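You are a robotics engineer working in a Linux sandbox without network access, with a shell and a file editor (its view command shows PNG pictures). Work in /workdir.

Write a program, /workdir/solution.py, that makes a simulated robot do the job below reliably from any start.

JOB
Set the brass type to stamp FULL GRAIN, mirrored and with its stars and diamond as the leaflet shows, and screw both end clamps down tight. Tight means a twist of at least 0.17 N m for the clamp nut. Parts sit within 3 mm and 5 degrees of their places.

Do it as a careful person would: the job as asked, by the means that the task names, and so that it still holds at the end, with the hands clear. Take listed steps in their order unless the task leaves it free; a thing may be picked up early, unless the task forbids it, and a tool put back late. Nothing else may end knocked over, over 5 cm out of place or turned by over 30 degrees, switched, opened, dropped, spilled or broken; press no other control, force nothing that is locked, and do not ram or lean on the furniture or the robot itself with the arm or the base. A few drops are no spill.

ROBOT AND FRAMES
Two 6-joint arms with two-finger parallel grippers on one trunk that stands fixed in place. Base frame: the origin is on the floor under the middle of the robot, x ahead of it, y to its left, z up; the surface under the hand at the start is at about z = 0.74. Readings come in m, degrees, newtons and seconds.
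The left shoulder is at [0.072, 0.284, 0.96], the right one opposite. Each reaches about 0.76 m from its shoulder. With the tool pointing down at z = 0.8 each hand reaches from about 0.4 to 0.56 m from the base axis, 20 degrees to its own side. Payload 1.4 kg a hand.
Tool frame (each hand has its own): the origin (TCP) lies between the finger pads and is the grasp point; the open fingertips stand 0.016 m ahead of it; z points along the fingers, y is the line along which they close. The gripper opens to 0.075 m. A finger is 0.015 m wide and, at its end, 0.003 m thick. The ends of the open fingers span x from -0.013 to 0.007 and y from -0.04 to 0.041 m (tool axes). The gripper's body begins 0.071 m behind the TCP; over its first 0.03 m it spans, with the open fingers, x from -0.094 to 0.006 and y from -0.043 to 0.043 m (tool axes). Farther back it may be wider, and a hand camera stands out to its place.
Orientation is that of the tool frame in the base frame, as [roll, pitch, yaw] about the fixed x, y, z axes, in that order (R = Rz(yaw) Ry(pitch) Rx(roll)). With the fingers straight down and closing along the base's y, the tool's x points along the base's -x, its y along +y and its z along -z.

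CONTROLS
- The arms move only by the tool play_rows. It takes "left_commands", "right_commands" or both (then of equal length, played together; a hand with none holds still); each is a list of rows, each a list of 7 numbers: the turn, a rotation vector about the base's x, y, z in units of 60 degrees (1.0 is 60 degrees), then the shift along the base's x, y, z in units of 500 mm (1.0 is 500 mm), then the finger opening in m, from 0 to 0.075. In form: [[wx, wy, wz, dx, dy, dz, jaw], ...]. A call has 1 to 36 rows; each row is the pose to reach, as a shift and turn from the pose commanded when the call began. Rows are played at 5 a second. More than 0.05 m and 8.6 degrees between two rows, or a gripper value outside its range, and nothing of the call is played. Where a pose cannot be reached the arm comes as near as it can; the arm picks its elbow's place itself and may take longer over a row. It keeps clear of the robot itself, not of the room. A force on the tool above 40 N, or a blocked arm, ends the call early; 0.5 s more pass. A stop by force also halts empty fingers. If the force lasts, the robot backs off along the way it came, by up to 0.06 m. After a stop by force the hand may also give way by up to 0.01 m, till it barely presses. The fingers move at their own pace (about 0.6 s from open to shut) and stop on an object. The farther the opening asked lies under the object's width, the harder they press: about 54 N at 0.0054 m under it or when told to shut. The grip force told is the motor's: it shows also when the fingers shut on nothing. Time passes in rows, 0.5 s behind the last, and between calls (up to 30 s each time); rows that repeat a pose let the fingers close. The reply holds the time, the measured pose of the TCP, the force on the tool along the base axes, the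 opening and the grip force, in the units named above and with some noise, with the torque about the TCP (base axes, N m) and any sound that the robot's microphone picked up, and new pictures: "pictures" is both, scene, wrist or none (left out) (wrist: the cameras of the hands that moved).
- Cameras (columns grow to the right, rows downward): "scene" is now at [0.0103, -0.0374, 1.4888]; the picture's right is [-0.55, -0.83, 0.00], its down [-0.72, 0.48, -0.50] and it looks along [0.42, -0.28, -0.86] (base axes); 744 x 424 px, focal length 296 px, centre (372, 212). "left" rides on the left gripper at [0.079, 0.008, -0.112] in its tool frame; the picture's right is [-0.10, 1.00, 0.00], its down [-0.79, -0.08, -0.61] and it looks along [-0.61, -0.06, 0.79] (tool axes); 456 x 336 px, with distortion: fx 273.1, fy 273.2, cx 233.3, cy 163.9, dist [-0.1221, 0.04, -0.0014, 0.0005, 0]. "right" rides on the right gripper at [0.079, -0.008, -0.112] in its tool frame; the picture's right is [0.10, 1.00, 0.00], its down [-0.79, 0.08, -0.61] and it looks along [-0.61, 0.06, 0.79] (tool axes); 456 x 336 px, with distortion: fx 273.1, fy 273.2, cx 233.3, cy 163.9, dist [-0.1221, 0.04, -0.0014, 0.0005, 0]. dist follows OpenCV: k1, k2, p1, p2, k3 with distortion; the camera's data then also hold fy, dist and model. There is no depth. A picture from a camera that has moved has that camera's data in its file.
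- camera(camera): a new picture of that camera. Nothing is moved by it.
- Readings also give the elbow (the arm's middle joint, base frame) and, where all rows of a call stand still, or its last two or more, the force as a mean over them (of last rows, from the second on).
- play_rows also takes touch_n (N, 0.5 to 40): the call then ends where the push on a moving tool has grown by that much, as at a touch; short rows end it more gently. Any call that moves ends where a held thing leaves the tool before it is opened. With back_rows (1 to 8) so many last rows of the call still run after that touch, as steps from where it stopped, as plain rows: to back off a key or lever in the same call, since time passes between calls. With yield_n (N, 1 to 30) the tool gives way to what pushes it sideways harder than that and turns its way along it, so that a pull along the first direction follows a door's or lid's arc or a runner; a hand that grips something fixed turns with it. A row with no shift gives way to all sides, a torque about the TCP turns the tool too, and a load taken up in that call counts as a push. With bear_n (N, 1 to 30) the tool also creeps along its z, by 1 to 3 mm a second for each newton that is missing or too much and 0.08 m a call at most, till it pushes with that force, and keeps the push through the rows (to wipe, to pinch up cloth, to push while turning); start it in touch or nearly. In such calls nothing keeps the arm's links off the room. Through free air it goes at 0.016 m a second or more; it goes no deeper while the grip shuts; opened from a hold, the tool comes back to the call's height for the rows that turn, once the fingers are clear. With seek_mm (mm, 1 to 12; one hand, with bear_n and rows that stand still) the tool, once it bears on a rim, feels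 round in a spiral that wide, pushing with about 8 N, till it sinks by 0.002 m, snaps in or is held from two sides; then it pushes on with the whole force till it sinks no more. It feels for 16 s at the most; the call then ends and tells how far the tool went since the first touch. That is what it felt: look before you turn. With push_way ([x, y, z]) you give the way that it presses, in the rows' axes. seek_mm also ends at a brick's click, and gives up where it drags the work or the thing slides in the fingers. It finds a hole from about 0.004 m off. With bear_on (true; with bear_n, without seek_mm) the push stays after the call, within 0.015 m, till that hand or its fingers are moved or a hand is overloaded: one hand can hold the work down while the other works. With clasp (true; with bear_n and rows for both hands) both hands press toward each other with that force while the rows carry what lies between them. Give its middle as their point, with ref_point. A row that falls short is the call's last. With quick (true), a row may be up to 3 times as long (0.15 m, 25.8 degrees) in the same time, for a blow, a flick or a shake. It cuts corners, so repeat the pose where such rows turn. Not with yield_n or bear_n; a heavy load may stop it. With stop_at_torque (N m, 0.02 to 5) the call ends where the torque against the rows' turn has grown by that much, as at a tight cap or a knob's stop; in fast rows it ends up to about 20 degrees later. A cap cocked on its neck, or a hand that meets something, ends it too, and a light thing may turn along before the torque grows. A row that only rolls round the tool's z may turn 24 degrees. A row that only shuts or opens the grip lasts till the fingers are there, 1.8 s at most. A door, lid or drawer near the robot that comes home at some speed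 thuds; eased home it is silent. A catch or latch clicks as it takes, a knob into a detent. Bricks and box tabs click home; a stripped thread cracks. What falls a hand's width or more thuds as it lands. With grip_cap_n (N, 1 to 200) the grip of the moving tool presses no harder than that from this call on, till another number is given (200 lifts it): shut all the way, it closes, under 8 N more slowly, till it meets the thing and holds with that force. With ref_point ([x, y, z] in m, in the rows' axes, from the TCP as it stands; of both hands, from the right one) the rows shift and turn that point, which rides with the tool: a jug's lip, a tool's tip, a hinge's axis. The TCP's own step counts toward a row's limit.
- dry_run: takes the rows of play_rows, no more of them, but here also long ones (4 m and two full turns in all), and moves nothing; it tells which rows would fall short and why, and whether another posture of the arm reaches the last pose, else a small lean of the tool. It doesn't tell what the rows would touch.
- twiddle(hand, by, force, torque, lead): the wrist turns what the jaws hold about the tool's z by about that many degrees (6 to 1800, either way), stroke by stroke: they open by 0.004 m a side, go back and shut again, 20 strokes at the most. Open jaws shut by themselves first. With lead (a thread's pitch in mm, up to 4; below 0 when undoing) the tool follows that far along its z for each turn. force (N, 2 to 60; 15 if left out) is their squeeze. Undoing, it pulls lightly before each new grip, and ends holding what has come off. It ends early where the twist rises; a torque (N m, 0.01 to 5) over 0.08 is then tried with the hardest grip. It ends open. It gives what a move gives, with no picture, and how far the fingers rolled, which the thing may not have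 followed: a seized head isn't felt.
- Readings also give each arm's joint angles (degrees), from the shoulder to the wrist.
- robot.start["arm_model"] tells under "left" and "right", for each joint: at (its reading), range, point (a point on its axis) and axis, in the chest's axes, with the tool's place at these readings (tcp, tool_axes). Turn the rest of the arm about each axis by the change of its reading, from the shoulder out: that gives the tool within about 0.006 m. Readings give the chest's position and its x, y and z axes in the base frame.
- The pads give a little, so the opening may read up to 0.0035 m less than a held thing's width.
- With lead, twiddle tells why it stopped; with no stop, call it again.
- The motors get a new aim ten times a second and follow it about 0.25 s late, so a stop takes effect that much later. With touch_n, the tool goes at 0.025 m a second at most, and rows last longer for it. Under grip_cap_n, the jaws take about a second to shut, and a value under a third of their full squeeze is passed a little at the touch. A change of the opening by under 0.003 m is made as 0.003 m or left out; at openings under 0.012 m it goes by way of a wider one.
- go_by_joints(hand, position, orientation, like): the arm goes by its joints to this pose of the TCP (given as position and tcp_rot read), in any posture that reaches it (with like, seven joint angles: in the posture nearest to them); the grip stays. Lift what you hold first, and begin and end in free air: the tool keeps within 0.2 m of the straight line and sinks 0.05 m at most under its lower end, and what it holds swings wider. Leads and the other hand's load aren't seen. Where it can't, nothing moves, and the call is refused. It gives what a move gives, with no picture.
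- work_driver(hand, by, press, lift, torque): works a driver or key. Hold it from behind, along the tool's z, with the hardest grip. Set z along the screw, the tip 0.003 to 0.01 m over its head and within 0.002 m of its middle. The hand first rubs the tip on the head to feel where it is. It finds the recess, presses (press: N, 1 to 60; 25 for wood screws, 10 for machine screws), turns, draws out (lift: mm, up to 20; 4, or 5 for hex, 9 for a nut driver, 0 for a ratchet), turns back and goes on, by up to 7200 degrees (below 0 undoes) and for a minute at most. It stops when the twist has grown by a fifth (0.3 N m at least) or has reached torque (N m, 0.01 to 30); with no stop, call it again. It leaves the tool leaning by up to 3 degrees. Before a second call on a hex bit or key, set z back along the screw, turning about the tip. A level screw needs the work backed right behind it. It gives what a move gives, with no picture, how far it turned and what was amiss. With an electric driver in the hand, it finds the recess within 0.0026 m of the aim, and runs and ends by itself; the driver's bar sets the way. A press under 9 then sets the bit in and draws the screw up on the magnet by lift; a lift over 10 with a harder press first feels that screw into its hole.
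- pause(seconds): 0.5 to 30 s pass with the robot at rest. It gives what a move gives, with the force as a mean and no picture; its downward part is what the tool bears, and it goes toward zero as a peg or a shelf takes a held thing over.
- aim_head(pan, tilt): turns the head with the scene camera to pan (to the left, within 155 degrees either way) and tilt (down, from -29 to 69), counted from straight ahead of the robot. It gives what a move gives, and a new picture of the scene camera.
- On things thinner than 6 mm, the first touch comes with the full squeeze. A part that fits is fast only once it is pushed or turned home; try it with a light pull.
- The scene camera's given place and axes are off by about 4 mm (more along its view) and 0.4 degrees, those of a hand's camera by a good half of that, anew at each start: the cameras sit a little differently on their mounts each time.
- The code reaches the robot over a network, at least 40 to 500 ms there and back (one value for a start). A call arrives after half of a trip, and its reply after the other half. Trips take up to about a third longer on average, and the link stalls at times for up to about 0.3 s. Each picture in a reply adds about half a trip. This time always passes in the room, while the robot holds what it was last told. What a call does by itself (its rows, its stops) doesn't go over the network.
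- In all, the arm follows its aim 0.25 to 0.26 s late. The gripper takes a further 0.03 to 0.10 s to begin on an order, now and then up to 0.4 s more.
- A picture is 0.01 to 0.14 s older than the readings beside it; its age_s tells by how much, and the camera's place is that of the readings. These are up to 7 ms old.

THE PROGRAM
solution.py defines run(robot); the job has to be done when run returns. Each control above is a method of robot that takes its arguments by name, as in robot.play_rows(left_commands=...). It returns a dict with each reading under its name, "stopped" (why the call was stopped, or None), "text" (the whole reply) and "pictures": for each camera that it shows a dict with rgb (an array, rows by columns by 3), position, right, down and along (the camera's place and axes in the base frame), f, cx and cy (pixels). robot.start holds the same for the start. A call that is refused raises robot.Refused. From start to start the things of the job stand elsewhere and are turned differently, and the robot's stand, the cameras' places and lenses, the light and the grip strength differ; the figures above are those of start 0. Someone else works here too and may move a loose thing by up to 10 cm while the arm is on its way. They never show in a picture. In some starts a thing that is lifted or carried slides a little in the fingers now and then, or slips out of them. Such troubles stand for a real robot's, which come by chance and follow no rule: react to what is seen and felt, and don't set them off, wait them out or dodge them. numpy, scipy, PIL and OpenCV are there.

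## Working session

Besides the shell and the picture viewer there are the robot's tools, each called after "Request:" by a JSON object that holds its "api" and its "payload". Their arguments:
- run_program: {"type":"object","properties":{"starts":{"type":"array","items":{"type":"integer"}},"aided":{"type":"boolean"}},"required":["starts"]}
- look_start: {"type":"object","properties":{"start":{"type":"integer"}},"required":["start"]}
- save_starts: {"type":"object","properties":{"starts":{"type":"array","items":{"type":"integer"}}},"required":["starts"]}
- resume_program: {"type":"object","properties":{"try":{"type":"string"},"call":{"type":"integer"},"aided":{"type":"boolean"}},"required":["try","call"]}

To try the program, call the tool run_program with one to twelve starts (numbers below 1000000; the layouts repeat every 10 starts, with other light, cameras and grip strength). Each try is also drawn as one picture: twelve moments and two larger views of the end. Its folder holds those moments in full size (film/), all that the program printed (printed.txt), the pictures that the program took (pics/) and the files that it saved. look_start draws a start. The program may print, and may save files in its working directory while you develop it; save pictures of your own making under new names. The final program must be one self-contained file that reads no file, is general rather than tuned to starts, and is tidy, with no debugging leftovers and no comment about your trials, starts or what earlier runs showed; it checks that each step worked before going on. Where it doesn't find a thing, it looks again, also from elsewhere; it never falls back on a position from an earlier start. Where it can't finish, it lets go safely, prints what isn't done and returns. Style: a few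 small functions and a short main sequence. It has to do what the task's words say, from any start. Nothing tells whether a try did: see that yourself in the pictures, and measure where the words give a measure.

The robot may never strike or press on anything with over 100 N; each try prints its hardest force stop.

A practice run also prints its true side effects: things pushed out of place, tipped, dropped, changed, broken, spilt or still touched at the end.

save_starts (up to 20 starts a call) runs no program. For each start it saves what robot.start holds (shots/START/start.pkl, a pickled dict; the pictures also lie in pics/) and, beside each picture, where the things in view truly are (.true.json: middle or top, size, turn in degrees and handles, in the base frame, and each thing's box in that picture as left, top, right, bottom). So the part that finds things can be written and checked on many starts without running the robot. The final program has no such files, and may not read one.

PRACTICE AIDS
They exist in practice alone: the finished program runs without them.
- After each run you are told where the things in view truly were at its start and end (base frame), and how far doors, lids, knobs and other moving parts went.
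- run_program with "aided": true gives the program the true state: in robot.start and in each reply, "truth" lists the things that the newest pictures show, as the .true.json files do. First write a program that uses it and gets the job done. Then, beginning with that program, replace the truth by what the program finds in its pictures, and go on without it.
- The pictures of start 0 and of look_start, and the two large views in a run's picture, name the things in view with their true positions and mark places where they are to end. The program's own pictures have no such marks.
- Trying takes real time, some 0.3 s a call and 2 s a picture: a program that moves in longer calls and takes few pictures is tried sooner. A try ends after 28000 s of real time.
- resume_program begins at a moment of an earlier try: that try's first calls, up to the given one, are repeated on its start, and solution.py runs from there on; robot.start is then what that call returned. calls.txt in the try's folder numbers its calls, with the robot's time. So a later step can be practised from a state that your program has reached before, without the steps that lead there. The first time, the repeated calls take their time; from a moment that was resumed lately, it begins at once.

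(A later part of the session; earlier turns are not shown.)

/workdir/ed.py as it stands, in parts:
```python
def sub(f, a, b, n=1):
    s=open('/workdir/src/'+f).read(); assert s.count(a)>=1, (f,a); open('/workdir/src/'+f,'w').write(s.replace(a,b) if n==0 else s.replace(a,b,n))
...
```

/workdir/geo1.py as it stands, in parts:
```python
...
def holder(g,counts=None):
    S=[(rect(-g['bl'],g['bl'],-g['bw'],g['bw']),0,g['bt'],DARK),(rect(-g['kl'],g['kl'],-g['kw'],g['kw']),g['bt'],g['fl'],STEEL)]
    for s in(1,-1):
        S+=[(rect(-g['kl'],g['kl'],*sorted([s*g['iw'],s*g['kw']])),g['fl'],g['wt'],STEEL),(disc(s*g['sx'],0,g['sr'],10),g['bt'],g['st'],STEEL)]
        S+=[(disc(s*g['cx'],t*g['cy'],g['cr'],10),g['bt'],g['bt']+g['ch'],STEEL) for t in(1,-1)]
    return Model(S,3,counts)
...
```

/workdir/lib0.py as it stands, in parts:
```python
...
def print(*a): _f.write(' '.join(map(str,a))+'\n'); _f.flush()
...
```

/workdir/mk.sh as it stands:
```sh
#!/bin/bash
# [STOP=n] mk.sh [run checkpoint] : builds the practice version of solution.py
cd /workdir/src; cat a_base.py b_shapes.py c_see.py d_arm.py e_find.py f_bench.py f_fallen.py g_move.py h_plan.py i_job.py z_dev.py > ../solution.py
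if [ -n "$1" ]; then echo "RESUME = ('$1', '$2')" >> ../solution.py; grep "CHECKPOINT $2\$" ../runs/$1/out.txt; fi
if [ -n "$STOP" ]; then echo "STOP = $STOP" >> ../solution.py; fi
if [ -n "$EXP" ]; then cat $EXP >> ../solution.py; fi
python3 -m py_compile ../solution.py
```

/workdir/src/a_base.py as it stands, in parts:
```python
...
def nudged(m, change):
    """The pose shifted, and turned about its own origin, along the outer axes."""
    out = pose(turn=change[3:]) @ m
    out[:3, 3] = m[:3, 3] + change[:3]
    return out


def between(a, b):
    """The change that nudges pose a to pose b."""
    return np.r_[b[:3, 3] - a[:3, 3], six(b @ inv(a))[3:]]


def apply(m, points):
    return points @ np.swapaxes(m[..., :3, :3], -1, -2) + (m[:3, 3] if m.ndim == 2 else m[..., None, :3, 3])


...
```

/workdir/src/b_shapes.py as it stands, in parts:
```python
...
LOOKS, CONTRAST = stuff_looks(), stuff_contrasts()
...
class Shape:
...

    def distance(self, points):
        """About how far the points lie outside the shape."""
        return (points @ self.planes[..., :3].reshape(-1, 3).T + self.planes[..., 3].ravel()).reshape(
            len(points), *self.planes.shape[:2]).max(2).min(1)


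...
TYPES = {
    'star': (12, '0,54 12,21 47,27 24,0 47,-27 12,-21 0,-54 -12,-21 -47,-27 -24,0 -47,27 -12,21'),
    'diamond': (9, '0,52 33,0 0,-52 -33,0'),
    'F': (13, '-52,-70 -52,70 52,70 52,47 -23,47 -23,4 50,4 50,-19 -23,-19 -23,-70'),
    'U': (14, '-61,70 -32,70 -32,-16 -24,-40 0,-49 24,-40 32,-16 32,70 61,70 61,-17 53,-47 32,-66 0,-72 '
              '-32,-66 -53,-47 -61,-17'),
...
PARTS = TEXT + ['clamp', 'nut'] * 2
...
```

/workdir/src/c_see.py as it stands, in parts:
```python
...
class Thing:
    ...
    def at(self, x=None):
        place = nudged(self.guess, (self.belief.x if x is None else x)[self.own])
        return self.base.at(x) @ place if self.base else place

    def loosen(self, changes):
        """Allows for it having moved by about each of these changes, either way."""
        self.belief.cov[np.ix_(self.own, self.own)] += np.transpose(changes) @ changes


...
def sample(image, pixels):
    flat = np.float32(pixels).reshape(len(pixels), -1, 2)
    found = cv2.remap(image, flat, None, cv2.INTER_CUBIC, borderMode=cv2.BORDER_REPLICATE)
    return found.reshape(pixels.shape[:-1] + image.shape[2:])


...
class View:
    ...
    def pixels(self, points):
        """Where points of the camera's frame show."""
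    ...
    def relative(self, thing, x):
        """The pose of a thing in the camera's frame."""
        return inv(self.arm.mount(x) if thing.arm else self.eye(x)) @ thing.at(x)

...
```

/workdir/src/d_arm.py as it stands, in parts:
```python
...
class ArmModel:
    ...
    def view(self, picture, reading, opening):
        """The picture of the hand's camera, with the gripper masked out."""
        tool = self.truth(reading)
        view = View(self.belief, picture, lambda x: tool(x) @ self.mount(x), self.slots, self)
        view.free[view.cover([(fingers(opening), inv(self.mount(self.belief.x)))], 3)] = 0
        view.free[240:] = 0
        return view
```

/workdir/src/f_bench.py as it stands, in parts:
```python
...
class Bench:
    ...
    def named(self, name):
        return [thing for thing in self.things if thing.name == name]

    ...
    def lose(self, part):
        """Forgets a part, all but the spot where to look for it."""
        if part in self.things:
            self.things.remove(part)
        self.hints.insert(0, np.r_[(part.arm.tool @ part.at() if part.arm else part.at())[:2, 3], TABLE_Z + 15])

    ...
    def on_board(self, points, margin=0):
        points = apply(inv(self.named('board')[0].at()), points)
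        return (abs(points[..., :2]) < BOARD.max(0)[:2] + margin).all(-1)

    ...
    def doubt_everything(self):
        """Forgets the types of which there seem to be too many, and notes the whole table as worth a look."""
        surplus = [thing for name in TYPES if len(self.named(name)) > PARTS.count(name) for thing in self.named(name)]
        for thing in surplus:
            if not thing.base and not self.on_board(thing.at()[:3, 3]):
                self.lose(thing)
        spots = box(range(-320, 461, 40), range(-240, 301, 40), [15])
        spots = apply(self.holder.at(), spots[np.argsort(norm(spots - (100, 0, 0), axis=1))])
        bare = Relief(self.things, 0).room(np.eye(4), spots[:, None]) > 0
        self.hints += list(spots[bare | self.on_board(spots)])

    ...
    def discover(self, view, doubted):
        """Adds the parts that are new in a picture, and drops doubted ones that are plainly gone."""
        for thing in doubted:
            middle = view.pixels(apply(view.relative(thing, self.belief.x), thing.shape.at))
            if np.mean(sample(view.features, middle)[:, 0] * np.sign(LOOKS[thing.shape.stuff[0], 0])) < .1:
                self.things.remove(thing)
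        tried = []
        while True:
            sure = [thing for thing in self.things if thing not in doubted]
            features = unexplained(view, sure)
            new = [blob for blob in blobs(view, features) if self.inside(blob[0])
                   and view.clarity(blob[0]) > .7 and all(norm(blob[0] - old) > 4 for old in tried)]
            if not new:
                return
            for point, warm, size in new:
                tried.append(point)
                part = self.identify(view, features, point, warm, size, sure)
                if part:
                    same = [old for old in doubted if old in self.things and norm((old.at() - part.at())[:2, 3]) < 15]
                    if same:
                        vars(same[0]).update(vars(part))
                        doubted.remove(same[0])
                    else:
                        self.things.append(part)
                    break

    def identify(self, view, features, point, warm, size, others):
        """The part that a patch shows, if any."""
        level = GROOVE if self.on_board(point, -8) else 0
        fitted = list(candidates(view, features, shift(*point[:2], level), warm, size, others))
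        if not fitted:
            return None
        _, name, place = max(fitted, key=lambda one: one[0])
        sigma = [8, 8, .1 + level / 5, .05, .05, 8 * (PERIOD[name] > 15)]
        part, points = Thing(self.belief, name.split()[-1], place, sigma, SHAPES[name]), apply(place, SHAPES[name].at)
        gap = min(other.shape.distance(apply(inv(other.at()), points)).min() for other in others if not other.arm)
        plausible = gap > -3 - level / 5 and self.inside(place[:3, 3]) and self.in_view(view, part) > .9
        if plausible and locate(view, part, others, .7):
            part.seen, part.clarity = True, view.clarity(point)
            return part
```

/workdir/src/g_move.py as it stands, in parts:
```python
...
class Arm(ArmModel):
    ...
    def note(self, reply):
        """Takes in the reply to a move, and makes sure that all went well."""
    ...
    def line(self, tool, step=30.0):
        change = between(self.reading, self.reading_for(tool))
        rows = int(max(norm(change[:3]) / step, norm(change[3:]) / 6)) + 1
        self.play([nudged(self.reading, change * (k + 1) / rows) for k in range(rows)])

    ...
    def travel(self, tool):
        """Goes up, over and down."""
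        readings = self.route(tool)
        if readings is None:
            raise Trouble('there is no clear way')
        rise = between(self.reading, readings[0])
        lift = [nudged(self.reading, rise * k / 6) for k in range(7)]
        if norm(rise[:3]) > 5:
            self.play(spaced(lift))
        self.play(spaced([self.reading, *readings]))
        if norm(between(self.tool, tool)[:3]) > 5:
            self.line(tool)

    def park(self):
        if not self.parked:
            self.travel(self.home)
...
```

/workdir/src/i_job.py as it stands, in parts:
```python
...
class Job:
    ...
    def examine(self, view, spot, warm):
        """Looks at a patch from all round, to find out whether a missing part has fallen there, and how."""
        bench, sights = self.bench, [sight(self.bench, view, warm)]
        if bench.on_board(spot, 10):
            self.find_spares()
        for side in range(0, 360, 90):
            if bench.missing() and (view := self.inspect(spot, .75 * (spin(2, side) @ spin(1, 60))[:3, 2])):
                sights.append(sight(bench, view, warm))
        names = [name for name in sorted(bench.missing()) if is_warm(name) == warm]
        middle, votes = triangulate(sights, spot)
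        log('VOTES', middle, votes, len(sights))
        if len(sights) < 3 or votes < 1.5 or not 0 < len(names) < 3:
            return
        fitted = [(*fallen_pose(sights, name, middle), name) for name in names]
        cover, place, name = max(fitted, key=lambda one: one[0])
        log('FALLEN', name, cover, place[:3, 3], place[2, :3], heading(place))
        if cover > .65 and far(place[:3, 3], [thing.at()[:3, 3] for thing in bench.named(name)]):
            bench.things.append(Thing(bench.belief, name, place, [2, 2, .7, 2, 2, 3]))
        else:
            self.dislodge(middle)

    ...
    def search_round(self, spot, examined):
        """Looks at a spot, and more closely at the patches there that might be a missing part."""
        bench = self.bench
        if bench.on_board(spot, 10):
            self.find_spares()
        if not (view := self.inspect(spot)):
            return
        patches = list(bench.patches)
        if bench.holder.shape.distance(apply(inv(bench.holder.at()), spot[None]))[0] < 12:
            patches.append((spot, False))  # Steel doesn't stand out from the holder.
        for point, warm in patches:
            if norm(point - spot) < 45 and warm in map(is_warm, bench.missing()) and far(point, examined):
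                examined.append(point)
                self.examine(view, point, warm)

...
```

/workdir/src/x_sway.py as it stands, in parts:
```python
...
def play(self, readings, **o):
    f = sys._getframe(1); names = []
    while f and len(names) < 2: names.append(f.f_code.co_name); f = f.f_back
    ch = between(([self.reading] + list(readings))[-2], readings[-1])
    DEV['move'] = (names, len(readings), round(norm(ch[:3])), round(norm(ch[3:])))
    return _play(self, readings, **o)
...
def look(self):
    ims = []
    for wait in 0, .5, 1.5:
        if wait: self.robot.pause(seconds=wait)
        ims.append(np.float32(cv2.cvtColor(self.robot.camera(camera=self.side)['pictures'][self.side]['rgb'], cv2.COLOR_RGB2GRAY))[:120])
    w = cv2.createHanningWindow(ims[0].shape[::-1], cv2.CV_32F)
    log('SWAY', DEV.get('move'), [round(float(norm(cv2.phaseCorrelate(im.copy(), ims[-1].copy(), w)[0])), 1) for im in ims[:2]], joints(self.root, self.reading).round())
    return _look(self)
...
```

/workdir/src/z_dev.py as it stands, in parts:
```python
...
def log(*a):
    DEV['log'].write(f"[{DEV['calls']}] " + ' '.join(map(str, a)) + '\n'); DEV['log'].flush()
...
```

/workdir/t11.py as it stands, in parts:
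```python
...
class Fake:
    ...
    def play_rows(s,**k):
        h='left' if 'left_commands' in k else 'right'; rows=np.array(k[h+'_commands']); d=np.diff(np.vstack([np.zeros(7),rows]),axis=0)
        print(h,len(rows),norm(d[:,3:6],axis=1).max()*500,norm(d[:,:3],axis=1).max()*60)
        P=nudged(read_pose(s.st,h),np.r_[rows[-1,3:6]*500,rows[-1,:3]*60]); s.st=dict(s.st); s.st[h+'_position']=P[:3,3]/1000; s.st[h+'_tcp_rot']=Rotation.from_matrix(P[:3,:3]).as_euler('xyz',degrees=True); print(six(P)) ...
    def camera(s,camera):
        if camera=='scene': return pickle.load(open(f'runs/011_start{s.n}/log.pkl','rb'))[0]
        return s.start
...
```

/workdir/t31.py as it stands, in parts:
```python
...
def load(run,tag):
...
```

Request:
{"api": "run_program", "payload": {"starts": [6009,6051,6014], "aided": true}}

```text
start 6009: the program ran to its end; ended at 370 s after 286 calls; force stops 0; side effects: none; picture: runs/079_start6009/film.png
truly, at the start (base frame, m): star type middle [0.613, -0.129, 0.752], turned 134.0 degrees; letter f type middle [0.381, -0.212, 0.752], turned -94.0 degrees; letter l type middle [0.354, -0.114, 0.752], turned -10.0 degrees; letter l type middle [0.538, -0.357, 0.752], turned -114.0 degrees; diamond type middle [0.621, 0.113, 0.752], turned 149.0 degrees; letter g type middle [0.572, 0.042, 0.752], turned -166.0 degrees; letter r type middle [0.636, -0.18, 0.752], turned -79.0 degrees; letter a type middle [0.333, -0.014, 0.752], turned -124.0 degrees; letter i type middle [0.49, -0.348, 0.752], turned 121.0 degrees; letter n type middle [0.546, -0.057, 0.752], turned 66.0 degrees; star type middle [0.616, -0.318, 0.752], turned -19.0 degrees; end clamp middle [0.427, 0.336, 0.757], turned -90.0 degrees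; end clamp middle [0.505, 0.272, 0.757], turned -61.0 degrees; clamp nut middle [0.596, 0.179, 0.751], turned -20.0 degrees; clamp nut middle [0.398, 0.14, 0.751], turned -130.0 degrees; letter o type middle [0.438, -0.184, 0.761], turned -90.0 degrees
truly, at the end (base frame, m): star type middle [0.613, -0.129, 0.752], turned 134.0 degrees; letter f type middle [0.381, -0.212, 0.752], turned -94.0 degrees; letter u type middle [0.635, -0.264, 0.752], turned 141.0 degrees; letter l type middle [0.354, -0.114, 0.752], turned -10.0 degrees; diamond type middle [0.621, 0.113, 0.752], turned 149.0 degrees; letter g type middle [0.572, 0.042, 0.752], turned -166.0 degrees; letter r type middle [0.636, -0.18, 0.752], turned -79.0 degrees; letter a type middle [0.333, -0.014, 0.752], turned -124.0 degrees; letter n type middle [0.546, -0.057, 0.752], turned 66.0 degrees; star type middle [0.47, -0.04, 0.786], turned 90.0 degrees; end clamp middle [0.427, 0.336, 0.757], turned -90.0 degrees; end clamp middle [0.505, 0.272, 0.757], turned -61.0 degrees; clamp nut middle [0.596, 0.179, 0.751], turned -20.0 degrees; clamp nut middle [0.398, 0.14, 0.751], turned -130.0 degrees; letter o type middle [0.438, -0.184, 0.761], turned -90.0 degrees; letter e type middle [0.562, -0.184, 0.761], turned -90.0 degrees
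 if tag == STOP: raise KeyError('stop')
                    ^^^^^^^^^^^^^^^^^^^^^^
KeyError: 'stop'

start 6051: the program ran to its end; ended at 228 s after 191 calls; force stops 0; side effects: none; picture: runs/079_start6051/film.png
truly, at the start (base frame, m): star type middle [0.559, 0.121, 0.752], turned 118.0 degrees; letter f type middle [0.428, -0.053, 0.752], turned 165.0 degrees; letter u type middle [0.369, -0.027, 0.752], turned -67.0 degrees; letter l type middle [0.479, -0.405, 0.752], turned 83.0 degrees; letter l type middle [0.624, -0.21, 0.752], turned 116.0 degrees; diamond type middle [0.603, -0.175, 0.752], turned 95.0 degrees; letter g type middle [0.409, -0.403, 0.752], turned -113.0 degrees; letter r type middle [0.388, 0.117, 0.752], turned 91.0 degrees; letter a type middle [0.37, 0.048, 0.752], turned -52.0 degrees; letter i type middle [0.281, -0.154, 0.752], turned 62.0 degrees; letter n type middle [0.571, 0.009, 0.752], turned 63.0 degrees; star type middle [0.551, -0.079, 0.752], turned 126.0 degrees; end clamp middle [0.36, 0.261, 0.757], turned -14.0 degrees; end clamp middle [0.625, -0.045, 0.757], turned -169.0 degrees; clamp nut middle [0.448, 0.222, 0.751], turned -60.0 degrees; clamp nut middle [0.626, -0.124, 0.751], turned -42.0 degrees
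truly, at the end (base frame, m): letter f type middle [0.428, -0.053, 0.752], turned 165.0 degrees; letter u type middle [0.369, -0.027, 0.752], turned -67.0 degrees; letter l type middle [0.479, -0.405, 0.752], turned 83.0 degrees; letter l type middle [0.624, -0.21, 0.752], turned 116.0 degrees; diamond type middle [0.603, -0.175, 0.752], turned 95.0 degrees; letter g type middle [0.409, -0.403, 0.752], turned -113.0 degrees; letter r type middle [0.388, 0.117, 0.752], turned 91.0 degrees; letter a type middle [0.37, 0.048, 0.752], turned -52.0 degrees; letter i type middle [0.281, -0.154, 0.752], turned 62.0 degrees; star type middle [0.47, -0.042, 0.786], turned 90.0 degrees; end clamp middle [0.36, 0.261, 0.757], turned -14.0 degrees; end clamp middle [0.625, -0.045, 0.757], turned -169.0 degrees; clamp nut middle [0.448, 0.222, 0.751], turned -60.0 degrees; clamp nut middle [0.626, -0.124, 0.751], turned -42.0 degrees; letter o type middle [0.438, -0.184, 0.761], turned -90.0 degrees; letter e type middle [0.562, -0.184, 0.761], turned -90.0 degrees
 if tag == STOP: raise KeyError('stop')
                    ^^^^^^^^^^^^^^^^^^^^^^
KeyError: 'stop'

start 6014: the program ran to its end; ended at 336 s after 218 calls; force stops 0; side effects: none; picture: runs/079_start6014/film.png
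truly, at the start (base frame, m): letter f type middle [0.215, -0.695, 0.752], turned -15.0 degrees; letter u type middle [0.354, -0.408, 0.752], turned -67.0 degrees; letter l type middle [0.354, -0.194, 0.752], turned -22.0 degrees; letter l type middle [0.243, -0.213, 0.752], turned 112.0 degrees; diamond type middle [0.359, -0.516, 0.752], turned 163.0 degrees; letter g type middle [0.428, -0.475, 0.752], turned 60.0 degrees; letter r type middle [0.564, -0.356, 0.752], turned -86.0 degrees; letter a type middle [0.284, -0.299, 0.752], turned -139.0 degrees; letter i type middle [0.231, -0.33, 0.752], turned 40.0 degrees; letter n type middle [0.143, -0.543, 0.752], turned -17.0 degrees; star type middle [0.223, -0.166, 0.752], turned 174.0 degrees; end clamp middle [0.656, -0.111, 0.757], turned 43.0 degrees; end clamp middle [0.445, -0.354, 0.757], turned -3.0 degrees; clamp nut middle [0.5, -0.294, 0.751], turned -175.0 degrees; clamp nut middle [0.51, -0.098, 0.751], turned 47.0 degrees; letter t type middle [0.259, -0.508, 0.761], turned -133.0 degrees
truly, at the end (base frame, m): star type middle [0.338, -0.327, 0.786], turned -135.0 degrees; letter f type middle [0.215, -0.695, 0.752], turned -15.0 degrees; letter u type middle [0.354, -0.408, 0.752], turned -67.0 degrees; letter l type middle [0.354, -0.194, 0.752], turned -22.0 degrees; letter l type middle [0.243, -0.213, 0.752], turned 112.0 degrees; diamond type middle [0.359, -0.516, 0.752], turned 163.0 degrees; letter g type middle [0.428, -0.475, 0.752], turned 60.0 degrees; letter r type middle [0.564, -0.356, 0.752], turned -86.0 degrees; letter a type middle [0.284, -0.299, 0.752], turned -139.0 degrees; letter i type middle [0.231, -0.33, 0.752], turned 40.0 degrees; letter n type middle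 [0.143, -0.543, 0.752], turned -17.0 degrees; star type middle [0.223, -0.166, 0.752], turned 174.0 degrees; end clamp middle [0.656, -0.111, 0.757], turned 43.0 degrees; end clamp middle [0.445, -0.354, 0.757], turned -3.0 degrees; clamp nut middle [0.5, -0.294, 0.751], turned -175.0 degrees; clamp nut middle [0.51, -0.098, 0.751], turned 47.0 degrees
 if tag == STOP: raise KeyError('stop')
                    ^^^^^^^^^^^^^^^^^^^^^^
KeyError: 'stop'
```

```bash
cd /workdir && ./mk.sh; for s in 6009 6051 6014; do echo == $s; grep SWAY runs/079_start$s/out.txt | sed "s/SWAY//; s/'//g" | cut -c1-120; done
```

```text
== 6009
[9]  ([travel, calibrate], 12, 15, 1) [0.3, 0.2] [-36.  28.  80.  62.   4. -20.]
[16]  ([travel, calibrate], 20, 7, 7) [0.2, 0.2] [-49.  43.  68.  67.  23.  98.]
[23]  ([travel, calibrate], 28, 5, 6) [0.4, 0.3] [-36.  50.  55.  72.  10. -67.]
[31]  ([travel, calibrate], 15, 17, 1) [0.2, 0.1] [42. 39. 63. 68. -5. 26.]
[38]  ([travel, calibrate], 23, 2, 2) [0.6, 0.3] [  55.   41.   70.   58.  -23. -106.]
[45]  ([travel, calibrate], 29, 5, 6) [0.1, 0.1] [ 50.  44.  68.  54. -23.  66.]
[52]  ([travel, inspect], 17, 14, 3) [0.2, 0.1] [-16.  59.  54.  69.   9.  78.]
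[61]  ([line, travel], 6, 26, 4) [0.1, 0.4] [-19.  48.  80.  71. -11. -13.]
[69]  ([line, travel], 1, 6, 1) [0.4, 0.3] [ 19.  65.  45.  60. -26. -99.]
[76]  ([travel, inspect], 4, 18, 2) [0.2, 0.1] [  31.   64.   49.   58.  -26. -101.]
[84]  ([line, travel], 1, 5, 1) [0.1, 0.1] [ 36.  40.  94.  58. -22. -47.]
[91]  ([travel, inspect], 6, 35, 3) [0.1, 0.1] [ 59.  47.  73.  64. -10. -42.]
[98]  ([travel, inspect], 8, 12, 3) [0.2, 0.1] [  46.   58.   61.   52.  -25. -101.]
[106]  ([travel, inspect], 18, 8, 7) [0.6, 0.3] [35. 56. 55. 30.  5. -4.]
[113]  ([travel, inspect], 3, 3, 2) [0.6, 0.4] [ 31.  61.  46.  36.  16. -19.]
[121]  ([travel, inspect], 16, 18, 3) [0.6, 0.3] [-10.  57.  61.  39. -26.  41.]
[128]  ([travel, inspect], 11, 3, 2) [0.4, 0.2] [-21.  61.  55.  33.  12. -19.]
[135]  ([travel, inspect], 5, 4, 3) [0.3, 0.2] [-28.  64.  46.  52.  30. -56.]
[144]  ([line, travel], 1, 8, 1) [0.4, 0.2] [ -1.  57.  59.  66. -12. -95.]
[151]  ([travel, inspect], 5, 27, 6) [0.4, 0.3] [ -4.  45.  86.  64. -22. -66.]
[158]  ([travel, inspect], 17, 15, 5) [0.1, 0.1] [-11.  66.  38.  42.  -3.   1.]
[165]  ([travel, inspect], 1, 5, 0) [0.7, 0.4] [-11.  64.  44.  39.  -2.   1.]
[172]  ([travel, inspect], 5, 3, 2) [0.3, 0.2] [-10.  61.  51.  40. -19.  26.]
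[179]  ([travel, inspect], 3, 4, 2) [0.7, 0.4] [-15.  60.  53.  34.  -9.  10.]
[186]  ([travel, inspect], 1, 2, 1) [0.2, 0.1] [-15.  60.  53.  34.  -8.   9.]
[194]  ([line, retreat], 4, 8, 0) [1.2, 0.7] [-15.  59.  50.  39.  -8.   9.]
[201]  ([travel, inspect], 1, 29, 0) [2.6, 0.3] [-15.  63.  48.  37.  -8.   9.]
[209]  ([travel, inspect], 11, 9, 3) [0.2, 0.8] [-13.  34. 107.  55. -20. -36.]
[218]  ([line, travel], 1, 6, 1) [0.2, 0.1] [-3. 46. 77. 69.  9. 39.]
[226]  ([travel, pick], 12, 27, 1) [1.1, 0.1] [-0. 62. 46. 50. -8. 22.]
[234]  ([settle, pick], 14, 1, 0) [0.3, 0.1] [-0. 62. 51. 44. -8. 22.]
[243]  ([settle, pick], 14, 1, 0) [0.7, 0.3] [-0. 65. 53. 41. -8. 22.]
[251]  ([line, pick], 3, 8, 0) [0.9, 0.4] [-0. 63. 50. 45. -8. 22.]
[259]  ([travel, hover], 19, 9, 3) [0.3, 0.2] [ 32.  45.  71.  50.  15. -51.]
[266]  ([settle, hover], 15, 0, 0) [0.2, 0.2] [ 33.  45.  73.  48.  15. -52.]
[273]  ([settle, align], 14, 0, 0) [0.3, 0.1] [ 33.  45.  73.  47.  15. -52.]
[285]  ([line, retreat], 4, 8, 0) [0.9, 0.5] [ 31.  44.  76.  45.  16. -53.]
== 6051
[9]  ([travel, calibrate], 12, 31, 3) [0.7, 0.1] [-35.  29.  79.  62.   3. -19.]
[16]  ([travel, calibrate], 20, 5, 5) [0.3, 0.2] [-51.  40.  73.  62.  23.  96.]
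[23]  ([travel, calibrate], 28, 5, 6) [0.3, 0.2] [-37.  46.  61.  67.  11. -69.]
[31]  ([travel, calibrate], 15, 17, 1) [0.3, 0.2] [42. 40. 60. 69. -5. 27.]
[38]  ([travel, calibrate], 5, 3, 2) [0.1, 0.1] [ 54.  28.  99.  30. -27.  47.]
[45]  ([travel, calibrate], 24, 5, 6) [0.3, 0.2] [ 55.  56.  49.  72. -22. -95.]
[52]  ([travel, inspect], 13, 17, 2) [0.8, 0.2] [  5.  44.  87.  51. -24. -86.]
[59]  ([travel, inspect], 5, 20, 3) [0.2, 0.2] [  21.   54.   70.   52.  -23. -100.]
[66]  ([travel, inspect], 3, 5, 0) [0.2, 0.1] [ 30.  70.  38.  71. -23. -92.]
[73]  ([travel, inspect], 18, 4, 2) [0.2, 0.1] [23. 61. 48. 35.  4. -6.]
[81]  ([travel, inspect], 12, 41, 6) [0.2, 0.1] [ -6.  60.  56.  60. -24. -99.]
[88]  ([travel, inspect], 5, 10, 2) [0.2, 0.1] [ -9.  44.  88.  58. -23. -70.]
[95]  ([travel, inspect], 3, 34, 7) [0.5, 0.1] [  2.  38.  90.  55. -12. -75.]
[102]  ([travel, inspect], 2, 29, 5) [0.1, 0.1] [ 12.  35. 103.  53. -21. -65.]
[109]  ([travel, inspect], 14, 17, 1) [0.1, 0.1] [-48.  54.  67.  56. -24. -96.]
[116]  ([travel, inspect], 4, 41, 5) [0.1, 0.1] [-33.  58.  55.  66. -13. -96.]
[123]  ([travel, inspect], 3, 40, 6) [0.4, 0.3] [-22.  47.  81.  62. -21. -69.]
[132]  ([line, travel], 1, 25, 1) [0.9, 0.6] [-36.  66.  44.  34. -11.  12.]
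[139]  ([settle, pick], 16, 1, 0) [0.3, 0.1] [-36.  68.  46.  31. -11.  12.]
[149]  ([settle, pick], 14, 1, 0) [0.3, 0.2] [-36.  70.  47.  27. -11.  12.]
[157]  ([line, pick], 3, 8, 0) [1.3, 0.7] [-36.  68.  45.  31. -11.  12.]
[165]  ([travel, hover], 6, 17, 6) [0.1, 0.0] [-34.  48.  70.  39. -30.  47.]
[172]  ([settle, hover], 15, 1, 0) [0.4, 0.3] [-33.  49.  70.  39. -30.  48.]
[179]  ([settle, align], 14, 1, 0) [0.3, 0.2] [-33.  49.  71.  38. -29.  48.]
[190]  ([line, retreat], 4, 7, 0) [1.0, 0.6] [-34.  50.  70.  37. -30.  47.]
== 6014
[9]  ([travel, calibrate], 20, 19, 2) [0.5, 0.4] [-60.  36.  85.  23.  -1.  -0.]
[16]  ([travel, calibrate], 5, 11, 5) [0.2, 0.1] [-51.  57.  48.  45. -22.  34.]
[23]  ([travel, calibrate], 7, 7, 4) [0.3, 0.2] [-64.  56.  56.  34.  11. -15.]
[31]  ([travel, calibrate], 6, 12, 0) [0.2, 0.1] [  4.  11. 101.  69.   0.  34.]
[38]  ([travel, calibrate], 22, 4, 5) [0.1, 0.0] [ 26.  10. 116.  52. -23. -95.]
[45]  ([travel, calibrate], 25, 4, 5) [0.2, 0.1] [-6. 34. 84. 71.  7. 36.]
[53]  ([line, travel], 2, 23, 0) [1.0, 1.1] [-65.  58.  65.  53.  24. 100.]
[60]  ([travel, inspect], 3, 5, 3) [0.8, 0.2] [-63.  67.  46.  67.  24.  86.]
[67]  ([travel, inspect], 7, 9, 3) [0.2, 0.1] [-50.  44.  83.  61.  10.  54.]
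[74]  ([travel, inspect], 3, 29, 0) [0.2, 0.1] [-38.  44.  79.  61.  10.  65.]
[81]  ([travel, inspect], 3, 37, 7) [0.1, 0.1] [-40.  39.  96.  61.  17.  47.]
[88]  ([travel, inspect], 9, 32, 7) [0.1, 0.1] [-67.  53.  63.  64.  11.  81.]
[95]  ([travel, inspect], 3, 11, 1) [0.1, 0.1] [-74.  42.  79.  58.  -1.  76.]
[102]  ([travel, inspect], 5, 18, 3) [0.1, 0.0] [-96.  26. 115.  51.  18.  51.]
[109]  ([travel, inspect], 2, 21, 5) [0.2, 0.1] [-101.   16.  122.   48.    8.   48.]
[116]  ([travel, inspect], 17, 34, 2) [0.1, 0.1] [-20.  51.  66.  59.  11.  99.]
[123]  ([travel, inspect], 6, 9, 3) [0.4, 0.2] [-11.  46.  78.  59.  12.  78.]
[130]  ([travel, inspect], 7, 29, 4) [0.1, 0.0] [-32.  23. 123.  56.  11.  25.]
[137]  ([travel, inspect], 5, 37, 1) [0.3, 0.2] [ -4.  33. 107.  54.  19.  52.]
[144]  ([travel, inspect], 5, 13, 3) [0.5, 0.2] [ 13.  24. 123.  52.  18.  40.]
[151]  ([travel, inspect], 10, 11, 3) [0.3, 0.2] [ 6. 71. 38. 68. 24. 95.]
[158]  ([travel, inspect], 2, 12, 0) [0.2, 0.1] [ 5. 64. 42. 71. 25. 95.]
[165]  ([travel, pick], 23, 37, 4) [0.2, 0.2] [-95.  10. 131.  37.  -0.  57.]
[172]  ([settle, pick], 17, 0, 0) [0.6, 0.5] [-94.  13. 135.  30.  -1.  57.]
[180]  ([settle, pick], 14, 0, 0) [0.4, 0.2] [-95.  19. 136.  23.  -1.  57.]
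[188]  ([line, pick], 3, 8, 0) [0.5, 0.3] [-94.  14. 134.  30.  -1.  57.]
[197]  ([play, play], 15, 9, 4) [0.3, 0.2] [  2.  17. 118.  44.   0. -44.]
[204]  ([settle, hover], 15, 0, 0) [0.1, 0.1] [  2.  18. 119.  43.   0. -45.]
[217]  ([line, retreat], 4, 8, 0) [0.6, 0.2] [  0.  17. 121.  42.   0. -46.]
```

```bash
cd /workdir && python3 - <<'E'
import pickle,numpy as np
c=pickle.load(open('runs/077_start6009/calls.pkl','rb'))
for i in 456,457,462,467,468: print(i,(np.array(c[i][1]['right_commands'])*[60,60,60,500,500,500,1000]).round(1).tolist())
E
cat > src/x_sway2.py <<'E'

def experiment(job):
    arm = job.arms[0]; robot = job.robot
    calls = pickle.load(open('/workdir/runs/077_start6009/calls.pkl', 'rb'))
    def film(tag, n=6):
        ys = []
        for k in range(n):
            im = robot.camera(camera='right')['pictures']['right']['rgb'].astype(int)[:120, 150:300]
            m = (im[..., 0] > 150) & (im[..., 0] - im[..., 2] > 70) & (im[..., 1] > .8 * im[..., 0])
            ys.append(np.argwhere(m).mean(0).round(1).tolist() if m.any() else None)
        r = robot.pause(seconds=2); arm.note(r)
        log(tag, ys, r['right_position'])
    start = arm.reading
    arm.jaw = 23
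    arm.note(robot.play_rows(**calls[456][1])); film('after travel')
    top = arm.reading
    arm.note(robot.play_rows(**calls[457][1])); film('after line (rested before)')
    low = arm.reading
    for mode in 'both abrupt', 'eased line', 'eased both':
        arm.play([nudged(arm.reading, between(arm.reading, top) * k / 4) for k in range(1, 5)])
        arm.play([nudged(top, between(top, start) * k / 12) for k in range(1, 13)]); arm.note(robot.pause(seconds=1))
        way = [nudged(start, between(start, top) * k / 7) for k in range(1, 8)]
        if mode == 'eased both': way = way[:-1] + [nudged(way[-2], between(way[-2], way[-1]) * f) for f in (.6, .9, 1)]
        arm.play(way)
        here = arm.reading
        arm.play([low] if mode == 'both abrupt' else [nudged(here, between(here, low) * f) for f in (.25, .75, 1)])
        film(mode)
E
EXP=x_sway2.py ./mk.sh 077_start6009 11
```

```text
456 [[-0.6, 0.4, -7.0, 29.3, -27.8, -2.4, 23.0], [-1.2, 0.7, -14.1, 57.0, -58.0, -3.9, 23.0], [-1.8, 0.9, -21.2, 82.4, -90.1, -5.5, 23.0], [-2.2, 1.2, -28.4, 105.4, -124.2, -7.0, 23.0], [-2.6, 1.5, -35.5, 126.0, -159.9, -8.5, 23.0], [-2.9, 1.7, -42.7, 143.8, -197.1, -9.9, 23.0], [-3.0, 1.8, -46.2, 151.7, -216.1, -10.7, 23.0]]
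457 [[0.0, 0.9, -0.6, -6.3, 0.8, -14.7, 23.0]]
462 [[5.5, -4.6, 0.8, -8.8, -9.7, -9.5, 23.0], [8.0, -7.1, 1.4, -23.0, -17.0, -14.2, 23.0]]
467 [[-4.9, 5.3, -0.6, 19.3, 11.2, -23.0, 23.0], [-8.4, 8.9, -0.9, 20.4, 15.3, -40.4, 23.0]]
468 [[-0.8, 1.3, -0.6, -2.2, -2.9, -5.8, 23.0]]
[455] CHECKPOINT 11
```

Request:
{"api": "resume_program", "payload": {"try": "077_start6009", "call": 455}}

```text
start 6009: the program ran to its end; ended at 1061 s after 52 calls; force stops 0; side effects: none; picture: runs/080_start6009/film.png
truly, at the start (base frame, m): star type middle [0.613, -0.129, 0.752], turned 134.0 degrees; letter f type middle [0.381, -0.212, 0.752], turned -94.0 degrees; letter l type middle [0.354, -0.114, 0.752], turned -10.0 degrees; letter l type middle [0.538, -0.357, 0.752], turned -114.0 degrees; diamond type middle [0.621, 0.113, 0.752], turned 149.0 degrees; letter g type middle [0.572, 0.042, 0.752], turned -166.0 degrees; letter r type middle [0.636, -0.18, 0.752], turned -79.0 degrees; letter a type middle [0.333, -0.014, 0.752], turned -124.0 degrees; letter i type middle [0.49, -0.348, 0.752], turned 121.0 degrees; letter n type middle [0.546, -0.057, 0.752], turned 66.0 degrees; star type middle [0.616, -0.318, 0.752], turned -19.0 degrees; end clamp middle [0.427, 0.336, 0.757], turned -90.0 degrees; end clamp middle [0.505, 0.272, 0.757], turned -61.0 degrees; clamp nut middle [0.596, 0.179, 0.751], turned -20.0 degrees; clamp nut middle [0.398, 0.14, 0.751], turned -130.0 degrees; letter o type middle [0.438, -0.184, 0.761], turned -90.0 degrees
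truly, at the end (base frame, m): star type middle [0.613, -0.129, 0.752], turned 134.0 degrees; letter f type middle [0.47, -0.03, 0.786], turned -90.0 degrees; letter u type middle [0.47, -0.017, 0.786], turned -90.0 degrees; letter l type middle [0.47, 0.01, 0.786], turned -90.0 degrees; letter l type middle [0.47, -0.003, 0.786], turned -90.0 degrees; diamond type middle [0.47, 0.022, 0.786], turned 90.0 degrees; letter g type middle [0.47, 0.035, 0.786], turned -90.0 degrees; letter r type middle [0.47, 0.05, 0.786], turned -90.0 degrees; letter a type middle [0.47, 0.068, 0.786], turned -90.0 degrees; letter i type middle [0.47, 0.081, 0.786], turned -90.0 degrees; letter n type middle [0.47, 0.092, 0.786], turned 90.0 degrees; star type middle [0.47, -0.043, 0.786], turned 90.0 degrees; end clamp middle [0.427, 0.336, 0.757], turned -90.0 degrees; end clamp middle [0.505, 0.272, 0.757], turned -61.0 degrees; clamp nut middle [0.596, 0.179, 0.751], turned -20.0 degrees; clamp nut middle [0.398, 0.14, 0.751], turned -130.0 degrees
                                      ^^^^^^^^^^^^^^^^^^^^^^^^^^^^^^^^^
KeyError: 'experiment over'
```

```bash
cd /workdir && ./mk.sh; cat runs/080_start6009/out.txt | cut -c1-220 | head
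```

```text
[463] after travel [[29.6, 62.0], [77.0, 69.2], [95.9, 69.7], [89.4, 74.1], [86.4, 75.2], [86.3, 75.2]] [0.614, -0.1198, 0.8246]
[471] after line (rested before) [[71.2, 83.1], [63.9, 86.4], [88.2, 75.9], [98.3, 71.9], [96.6, 73.3], [98.3, 72.0]] [0.607, -0.1186, 0.811]
[483] both abrupt [[30.3, 61.4], [32.6, 60.7], [26.9, 60.5], [31.6, 60.7], [33.8, 60.6], [34.9, 61.0]] [0.6007, -0.1222, 0.8052]
[495] eased line [[96.8, 70.1], [49.8, 59.7], [46.3, 59.4], [41.4, 58.6], [39.9, 58.3], [40.0, 58.3]] [0.6, -0.1209, 0.8071]
[507] eased both [[33.2, 56.6], [33.0, 57.5], [35.9, 58.1], [36.4, 58.0], [35.5, 58.0], [32.8, 57.5]] [0.6012, -0.1206, 0.8043]
[507] Traceback (most recent call last):
  File "solution.py", line 2011, in run
    try: _run(rec)
         ~~~~^^^^^
  File "solution.py", line 1891, in run
```

```bash
cd /workdir && cat > t66.py <<'E'
import pickle,sys,cv2,numpy as np
c=pickle.load(open(f'runs/{sys.argv[1]}/calls.pkl','rb'))
grp=[]
for n,k,r in c[1:]+[('end',0,0)]:
    if n=='camera': grp.append(r['pictures']['right'])
    elif grp:
        g=[cv2.cvtColor(p['rgb'],cv2.COLOR_RGB2GRAY) for p in grp]
        t=g[-1][120:190,20:110]
        print([np.subtract(cv2.minMaxLoc(cv2.matchTemplate(x,t,cv2.TM_CCOEFF_NORMED))[3],(20,120)).tolist() for x in g], [round(float(p['along'][2]),3) for p in grp]); grp=[]
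E
python3 t66.py 080_start6009; sed -n '456,470p' runs/080_start6009/calls.txt
```

```text
[[-10, 28], [-5, 17], [-5, 14], [-1, 4], [0, 0], [0, 0]] [-0.442, -0.439, -0.461, -0.458, -0.458, -0.458]
[[9, -27], [11, -35], [3, -10], [0, 0], [0, 0], [0, 0]] [-0.478, -0.464, -0.461, -0.465, -0.465, -0.465]
[[0, -1], [0, 0], [0, 0], [0, 0], [0, 0], [0, 0]] [-0.487, -0.487, -0.487, -0.487, -0.487, -0.487]
[[5, -13], [0, 0], [0, 0], [0, 0], [0, 0], [0, 0]] [-0.483, -0.486, -0.486, -0.486, -0.486, -0.486]
[[0, 1], [0, 0], [0, 0], [0, 0], [0, 0], [0, 0]] [-0.493, -0.492, -0.492, -0.492, -0.492, -0.492]
456 1009.0 s play_rows
457 1009.1 s camera
458 1009.4 s camera
459 1009.7 s camera
460 1009.9 s camera
461 1010.2 s camera
462 1010.5 s camera
463 1013.3 s pause
464 1014.2 s play_rows
465 1014.3 s camera
466 1014.6 s camera
467 1015.0 s camera
468 1015.3 s camera
469 1015.6 s camera
470 1015.8 s camera
```

```bash
cd /workdir && cat ed.py && python3 - <<'E'
from ed import *
sub('c_see.py','''    def loosen(self, changes):''','''    def distance(self, points):
        """About how far the nearest of these points of the base frame lies outside it."""
        return self.shape.distance(apply(inv(self.at()), np.atleast_2d(points))).min()

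    def loosen(self, changes):''')
sub('f_bench.py','''gap = min(other.shape.distance(apply(inv(other.at()), points)).min() for other in others if not other.arm)''','''gap = min(other.distance(points) for other in others if not other.arm)''')
sub('i_job.py','''if bench.holder.shape.distance(apply(inv(bench.holder.at()), spot[None]))[0] < 12:''','''if bench.holder.distance(spot) < 12:''')
sub('i_job.py','''        if len(sights) < 3 or votes < 1.5 or not 0 < len(names) < 3:
            return
''','''        known = any(part.name in PARTS and not part.base and part.distance(middle) < 2 for part in bench.things)
        if known or len(sights) < 3 or votes < 1.5 or not 0 < len(names) < 3:
            return
''')
sub('f_bench.py','''        """Forgets the types of which there seem to be too many, and notes the whole table as worth a look."""
        surplus = [thing for name in TYPES if len(self.named(name)) > PARTS.count(name) for thing in self.named(name)]
        for thing in surplus:
            if not thing.base and not self.on_board(thing.at()[:3, 3]):
                self.lose(thing)
''','''        """Forgets the parts of which there seem to be too many, and notes the whole table as worth a look."""
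        surplus = {name for name in (*TYPES, *PARTS) if len(self.named(name)) > PARTS.count(name)}
        for thing in list(self.things):
            if thing.name in surplus and not thing.base and not self.on_board(thing.at()[:3, 3]):
                self.lose(thing)
''')
sub('f_bench.py','''            middle = view.pixels(apply(view.relative(thing, self.belief.x), thing.shape.at))
            if np.mean(sample(view.features, middle)[:, 0] * np.sign(LOOKS[thing.shape.stuff[0], 0])) < .1:
                self.things.remove(thing)
''','''            pixels = view.pixels(apply(view.relative(thing, self.belief.x), thing.shape.at))
            tint = np.mean(sample(view.features, pixels)[:, 0]) * np.sign(LOOKS[thing.shape.stuff[0], 0])
            log('GONE?', thing.name, round(tint, 2), np.percentile(sample(view.colour, pixels), [10, 25, 50]))
            if tint < .1 and np.percentile(sample(view.colour, pixels), 25) > .3:
                self.things.remove(thing)
''')
E
./mk.sh; cat rp5.py | head -40
```

```text
def sub(f, a, b, n=1):
    s=open('/workdir/src/'+f).read(); assert s.count(a)>=1, (f,a); open('/workdir/src/'+f,'w').write(s.replace(a,b) if n==0 else s.replace(a,b,n))
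def cut(f, a, b, new):
    s=open('/workdir/src/'+f).read(); i=s.index(a); j=s.index(b,i) if b else len(s); open('/workdir/src/'+f,'w').write(s[:i]+new+s[j:])
# rp5.py run : replays a whole run with the present program and compares the commands
import sys,pickle,os,types,numpy as np
run=sys.argv[1]; out=f'/workdir/rp_{run}'; os.makedirs(out,exist_ok=True)
m=types.ModuleType('S'); sys.modules['S']=m; exec(compile(open('/workdir/solution.py').read(),'/workdir/solution.py','exec'),m.__dict__)
m.cv2.setNumThreads(1); calls=pickle.load(open(f'/workdir/runs/{run}/calls.pkl','rb')); m.DEV['out']=out; m.DEV['pics']=False
keep=[]; _R=m.Recorder.__init__
def init(s,*a): _R(s,*a); keep.append(s)
m.Recorder.__init__=init
try: m.run(None,calls)
except SystemExit as e: print(e)
worst=0
for i,(a,b) in enumerate(zip(keep[0].calls,calls)):
    for k in a[1]:
        if k.endswith('commands'):
            d=abs(np.array(a[1][k])-np.array(b[1].get(k,0))).max() if np.shape(a[1][k])==np.shape(b[1].get(k)) else 9
            if d>1e-4 and worst<=1e-4: print('first difference at',i,d)
            worst=max(worst,d)
print(run,len(keep[0].calls),len(calls),'worst',worst)
```

```bash
cd /workdir && nproc && rm -rf rp_0* && (for r in runs/077_start*; do echo $(basename $r); done | OMP_NUM_THREADS=1 OPENBLAS_NUM_THREADS=1 timeout 560 xargs -P $(nproc) -n1 python3 rp5.py); grep -h 'GONE?' rp_077*/out.txt | awk '$4<0.15' | cut -c1-100
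```

```text
2
077_start6014 788 788 worst 0
replay mismatch camera play_rows at 728
first difference at 726 0.0456
077_start6009 728 1035 worst 9
077_start6027 941 941 worst 0
077_start6033 955 955 worst 0
077_start6051 872 872 worst 0
077_start6045 864 864 worst 0
[725] GONE? nut 0.09 [0.06 0.08 0.22]
[193] GONE? G 0.01 [0.9  0.91 0.93]
[117] GONE? clamp -0.08 [0.76 0.83 0.88]
```

```bash
cd /workdir && pkill -f rp5.py; python3 - <<'E'
from ed import *
sub('f_bench.py','''            log('GONE?', thing.name, round(tint, 2), np.percentile(sample(view.colour, pixels), [10, 25, 50]))
''','')
sub('g_move.py','''        """Goes up, over and down."""''','''        """Goes up, over and down, and lets the hand stop swaying."""''')
sub('g_move.py','''            self.line(tool)

    def park''','''            self.line(tool)
        self.note(self.robot.pause(seconds=1))

    def park''')
E
./mk.sh; cp -r src old/src_081
```

```text
(no output)
```

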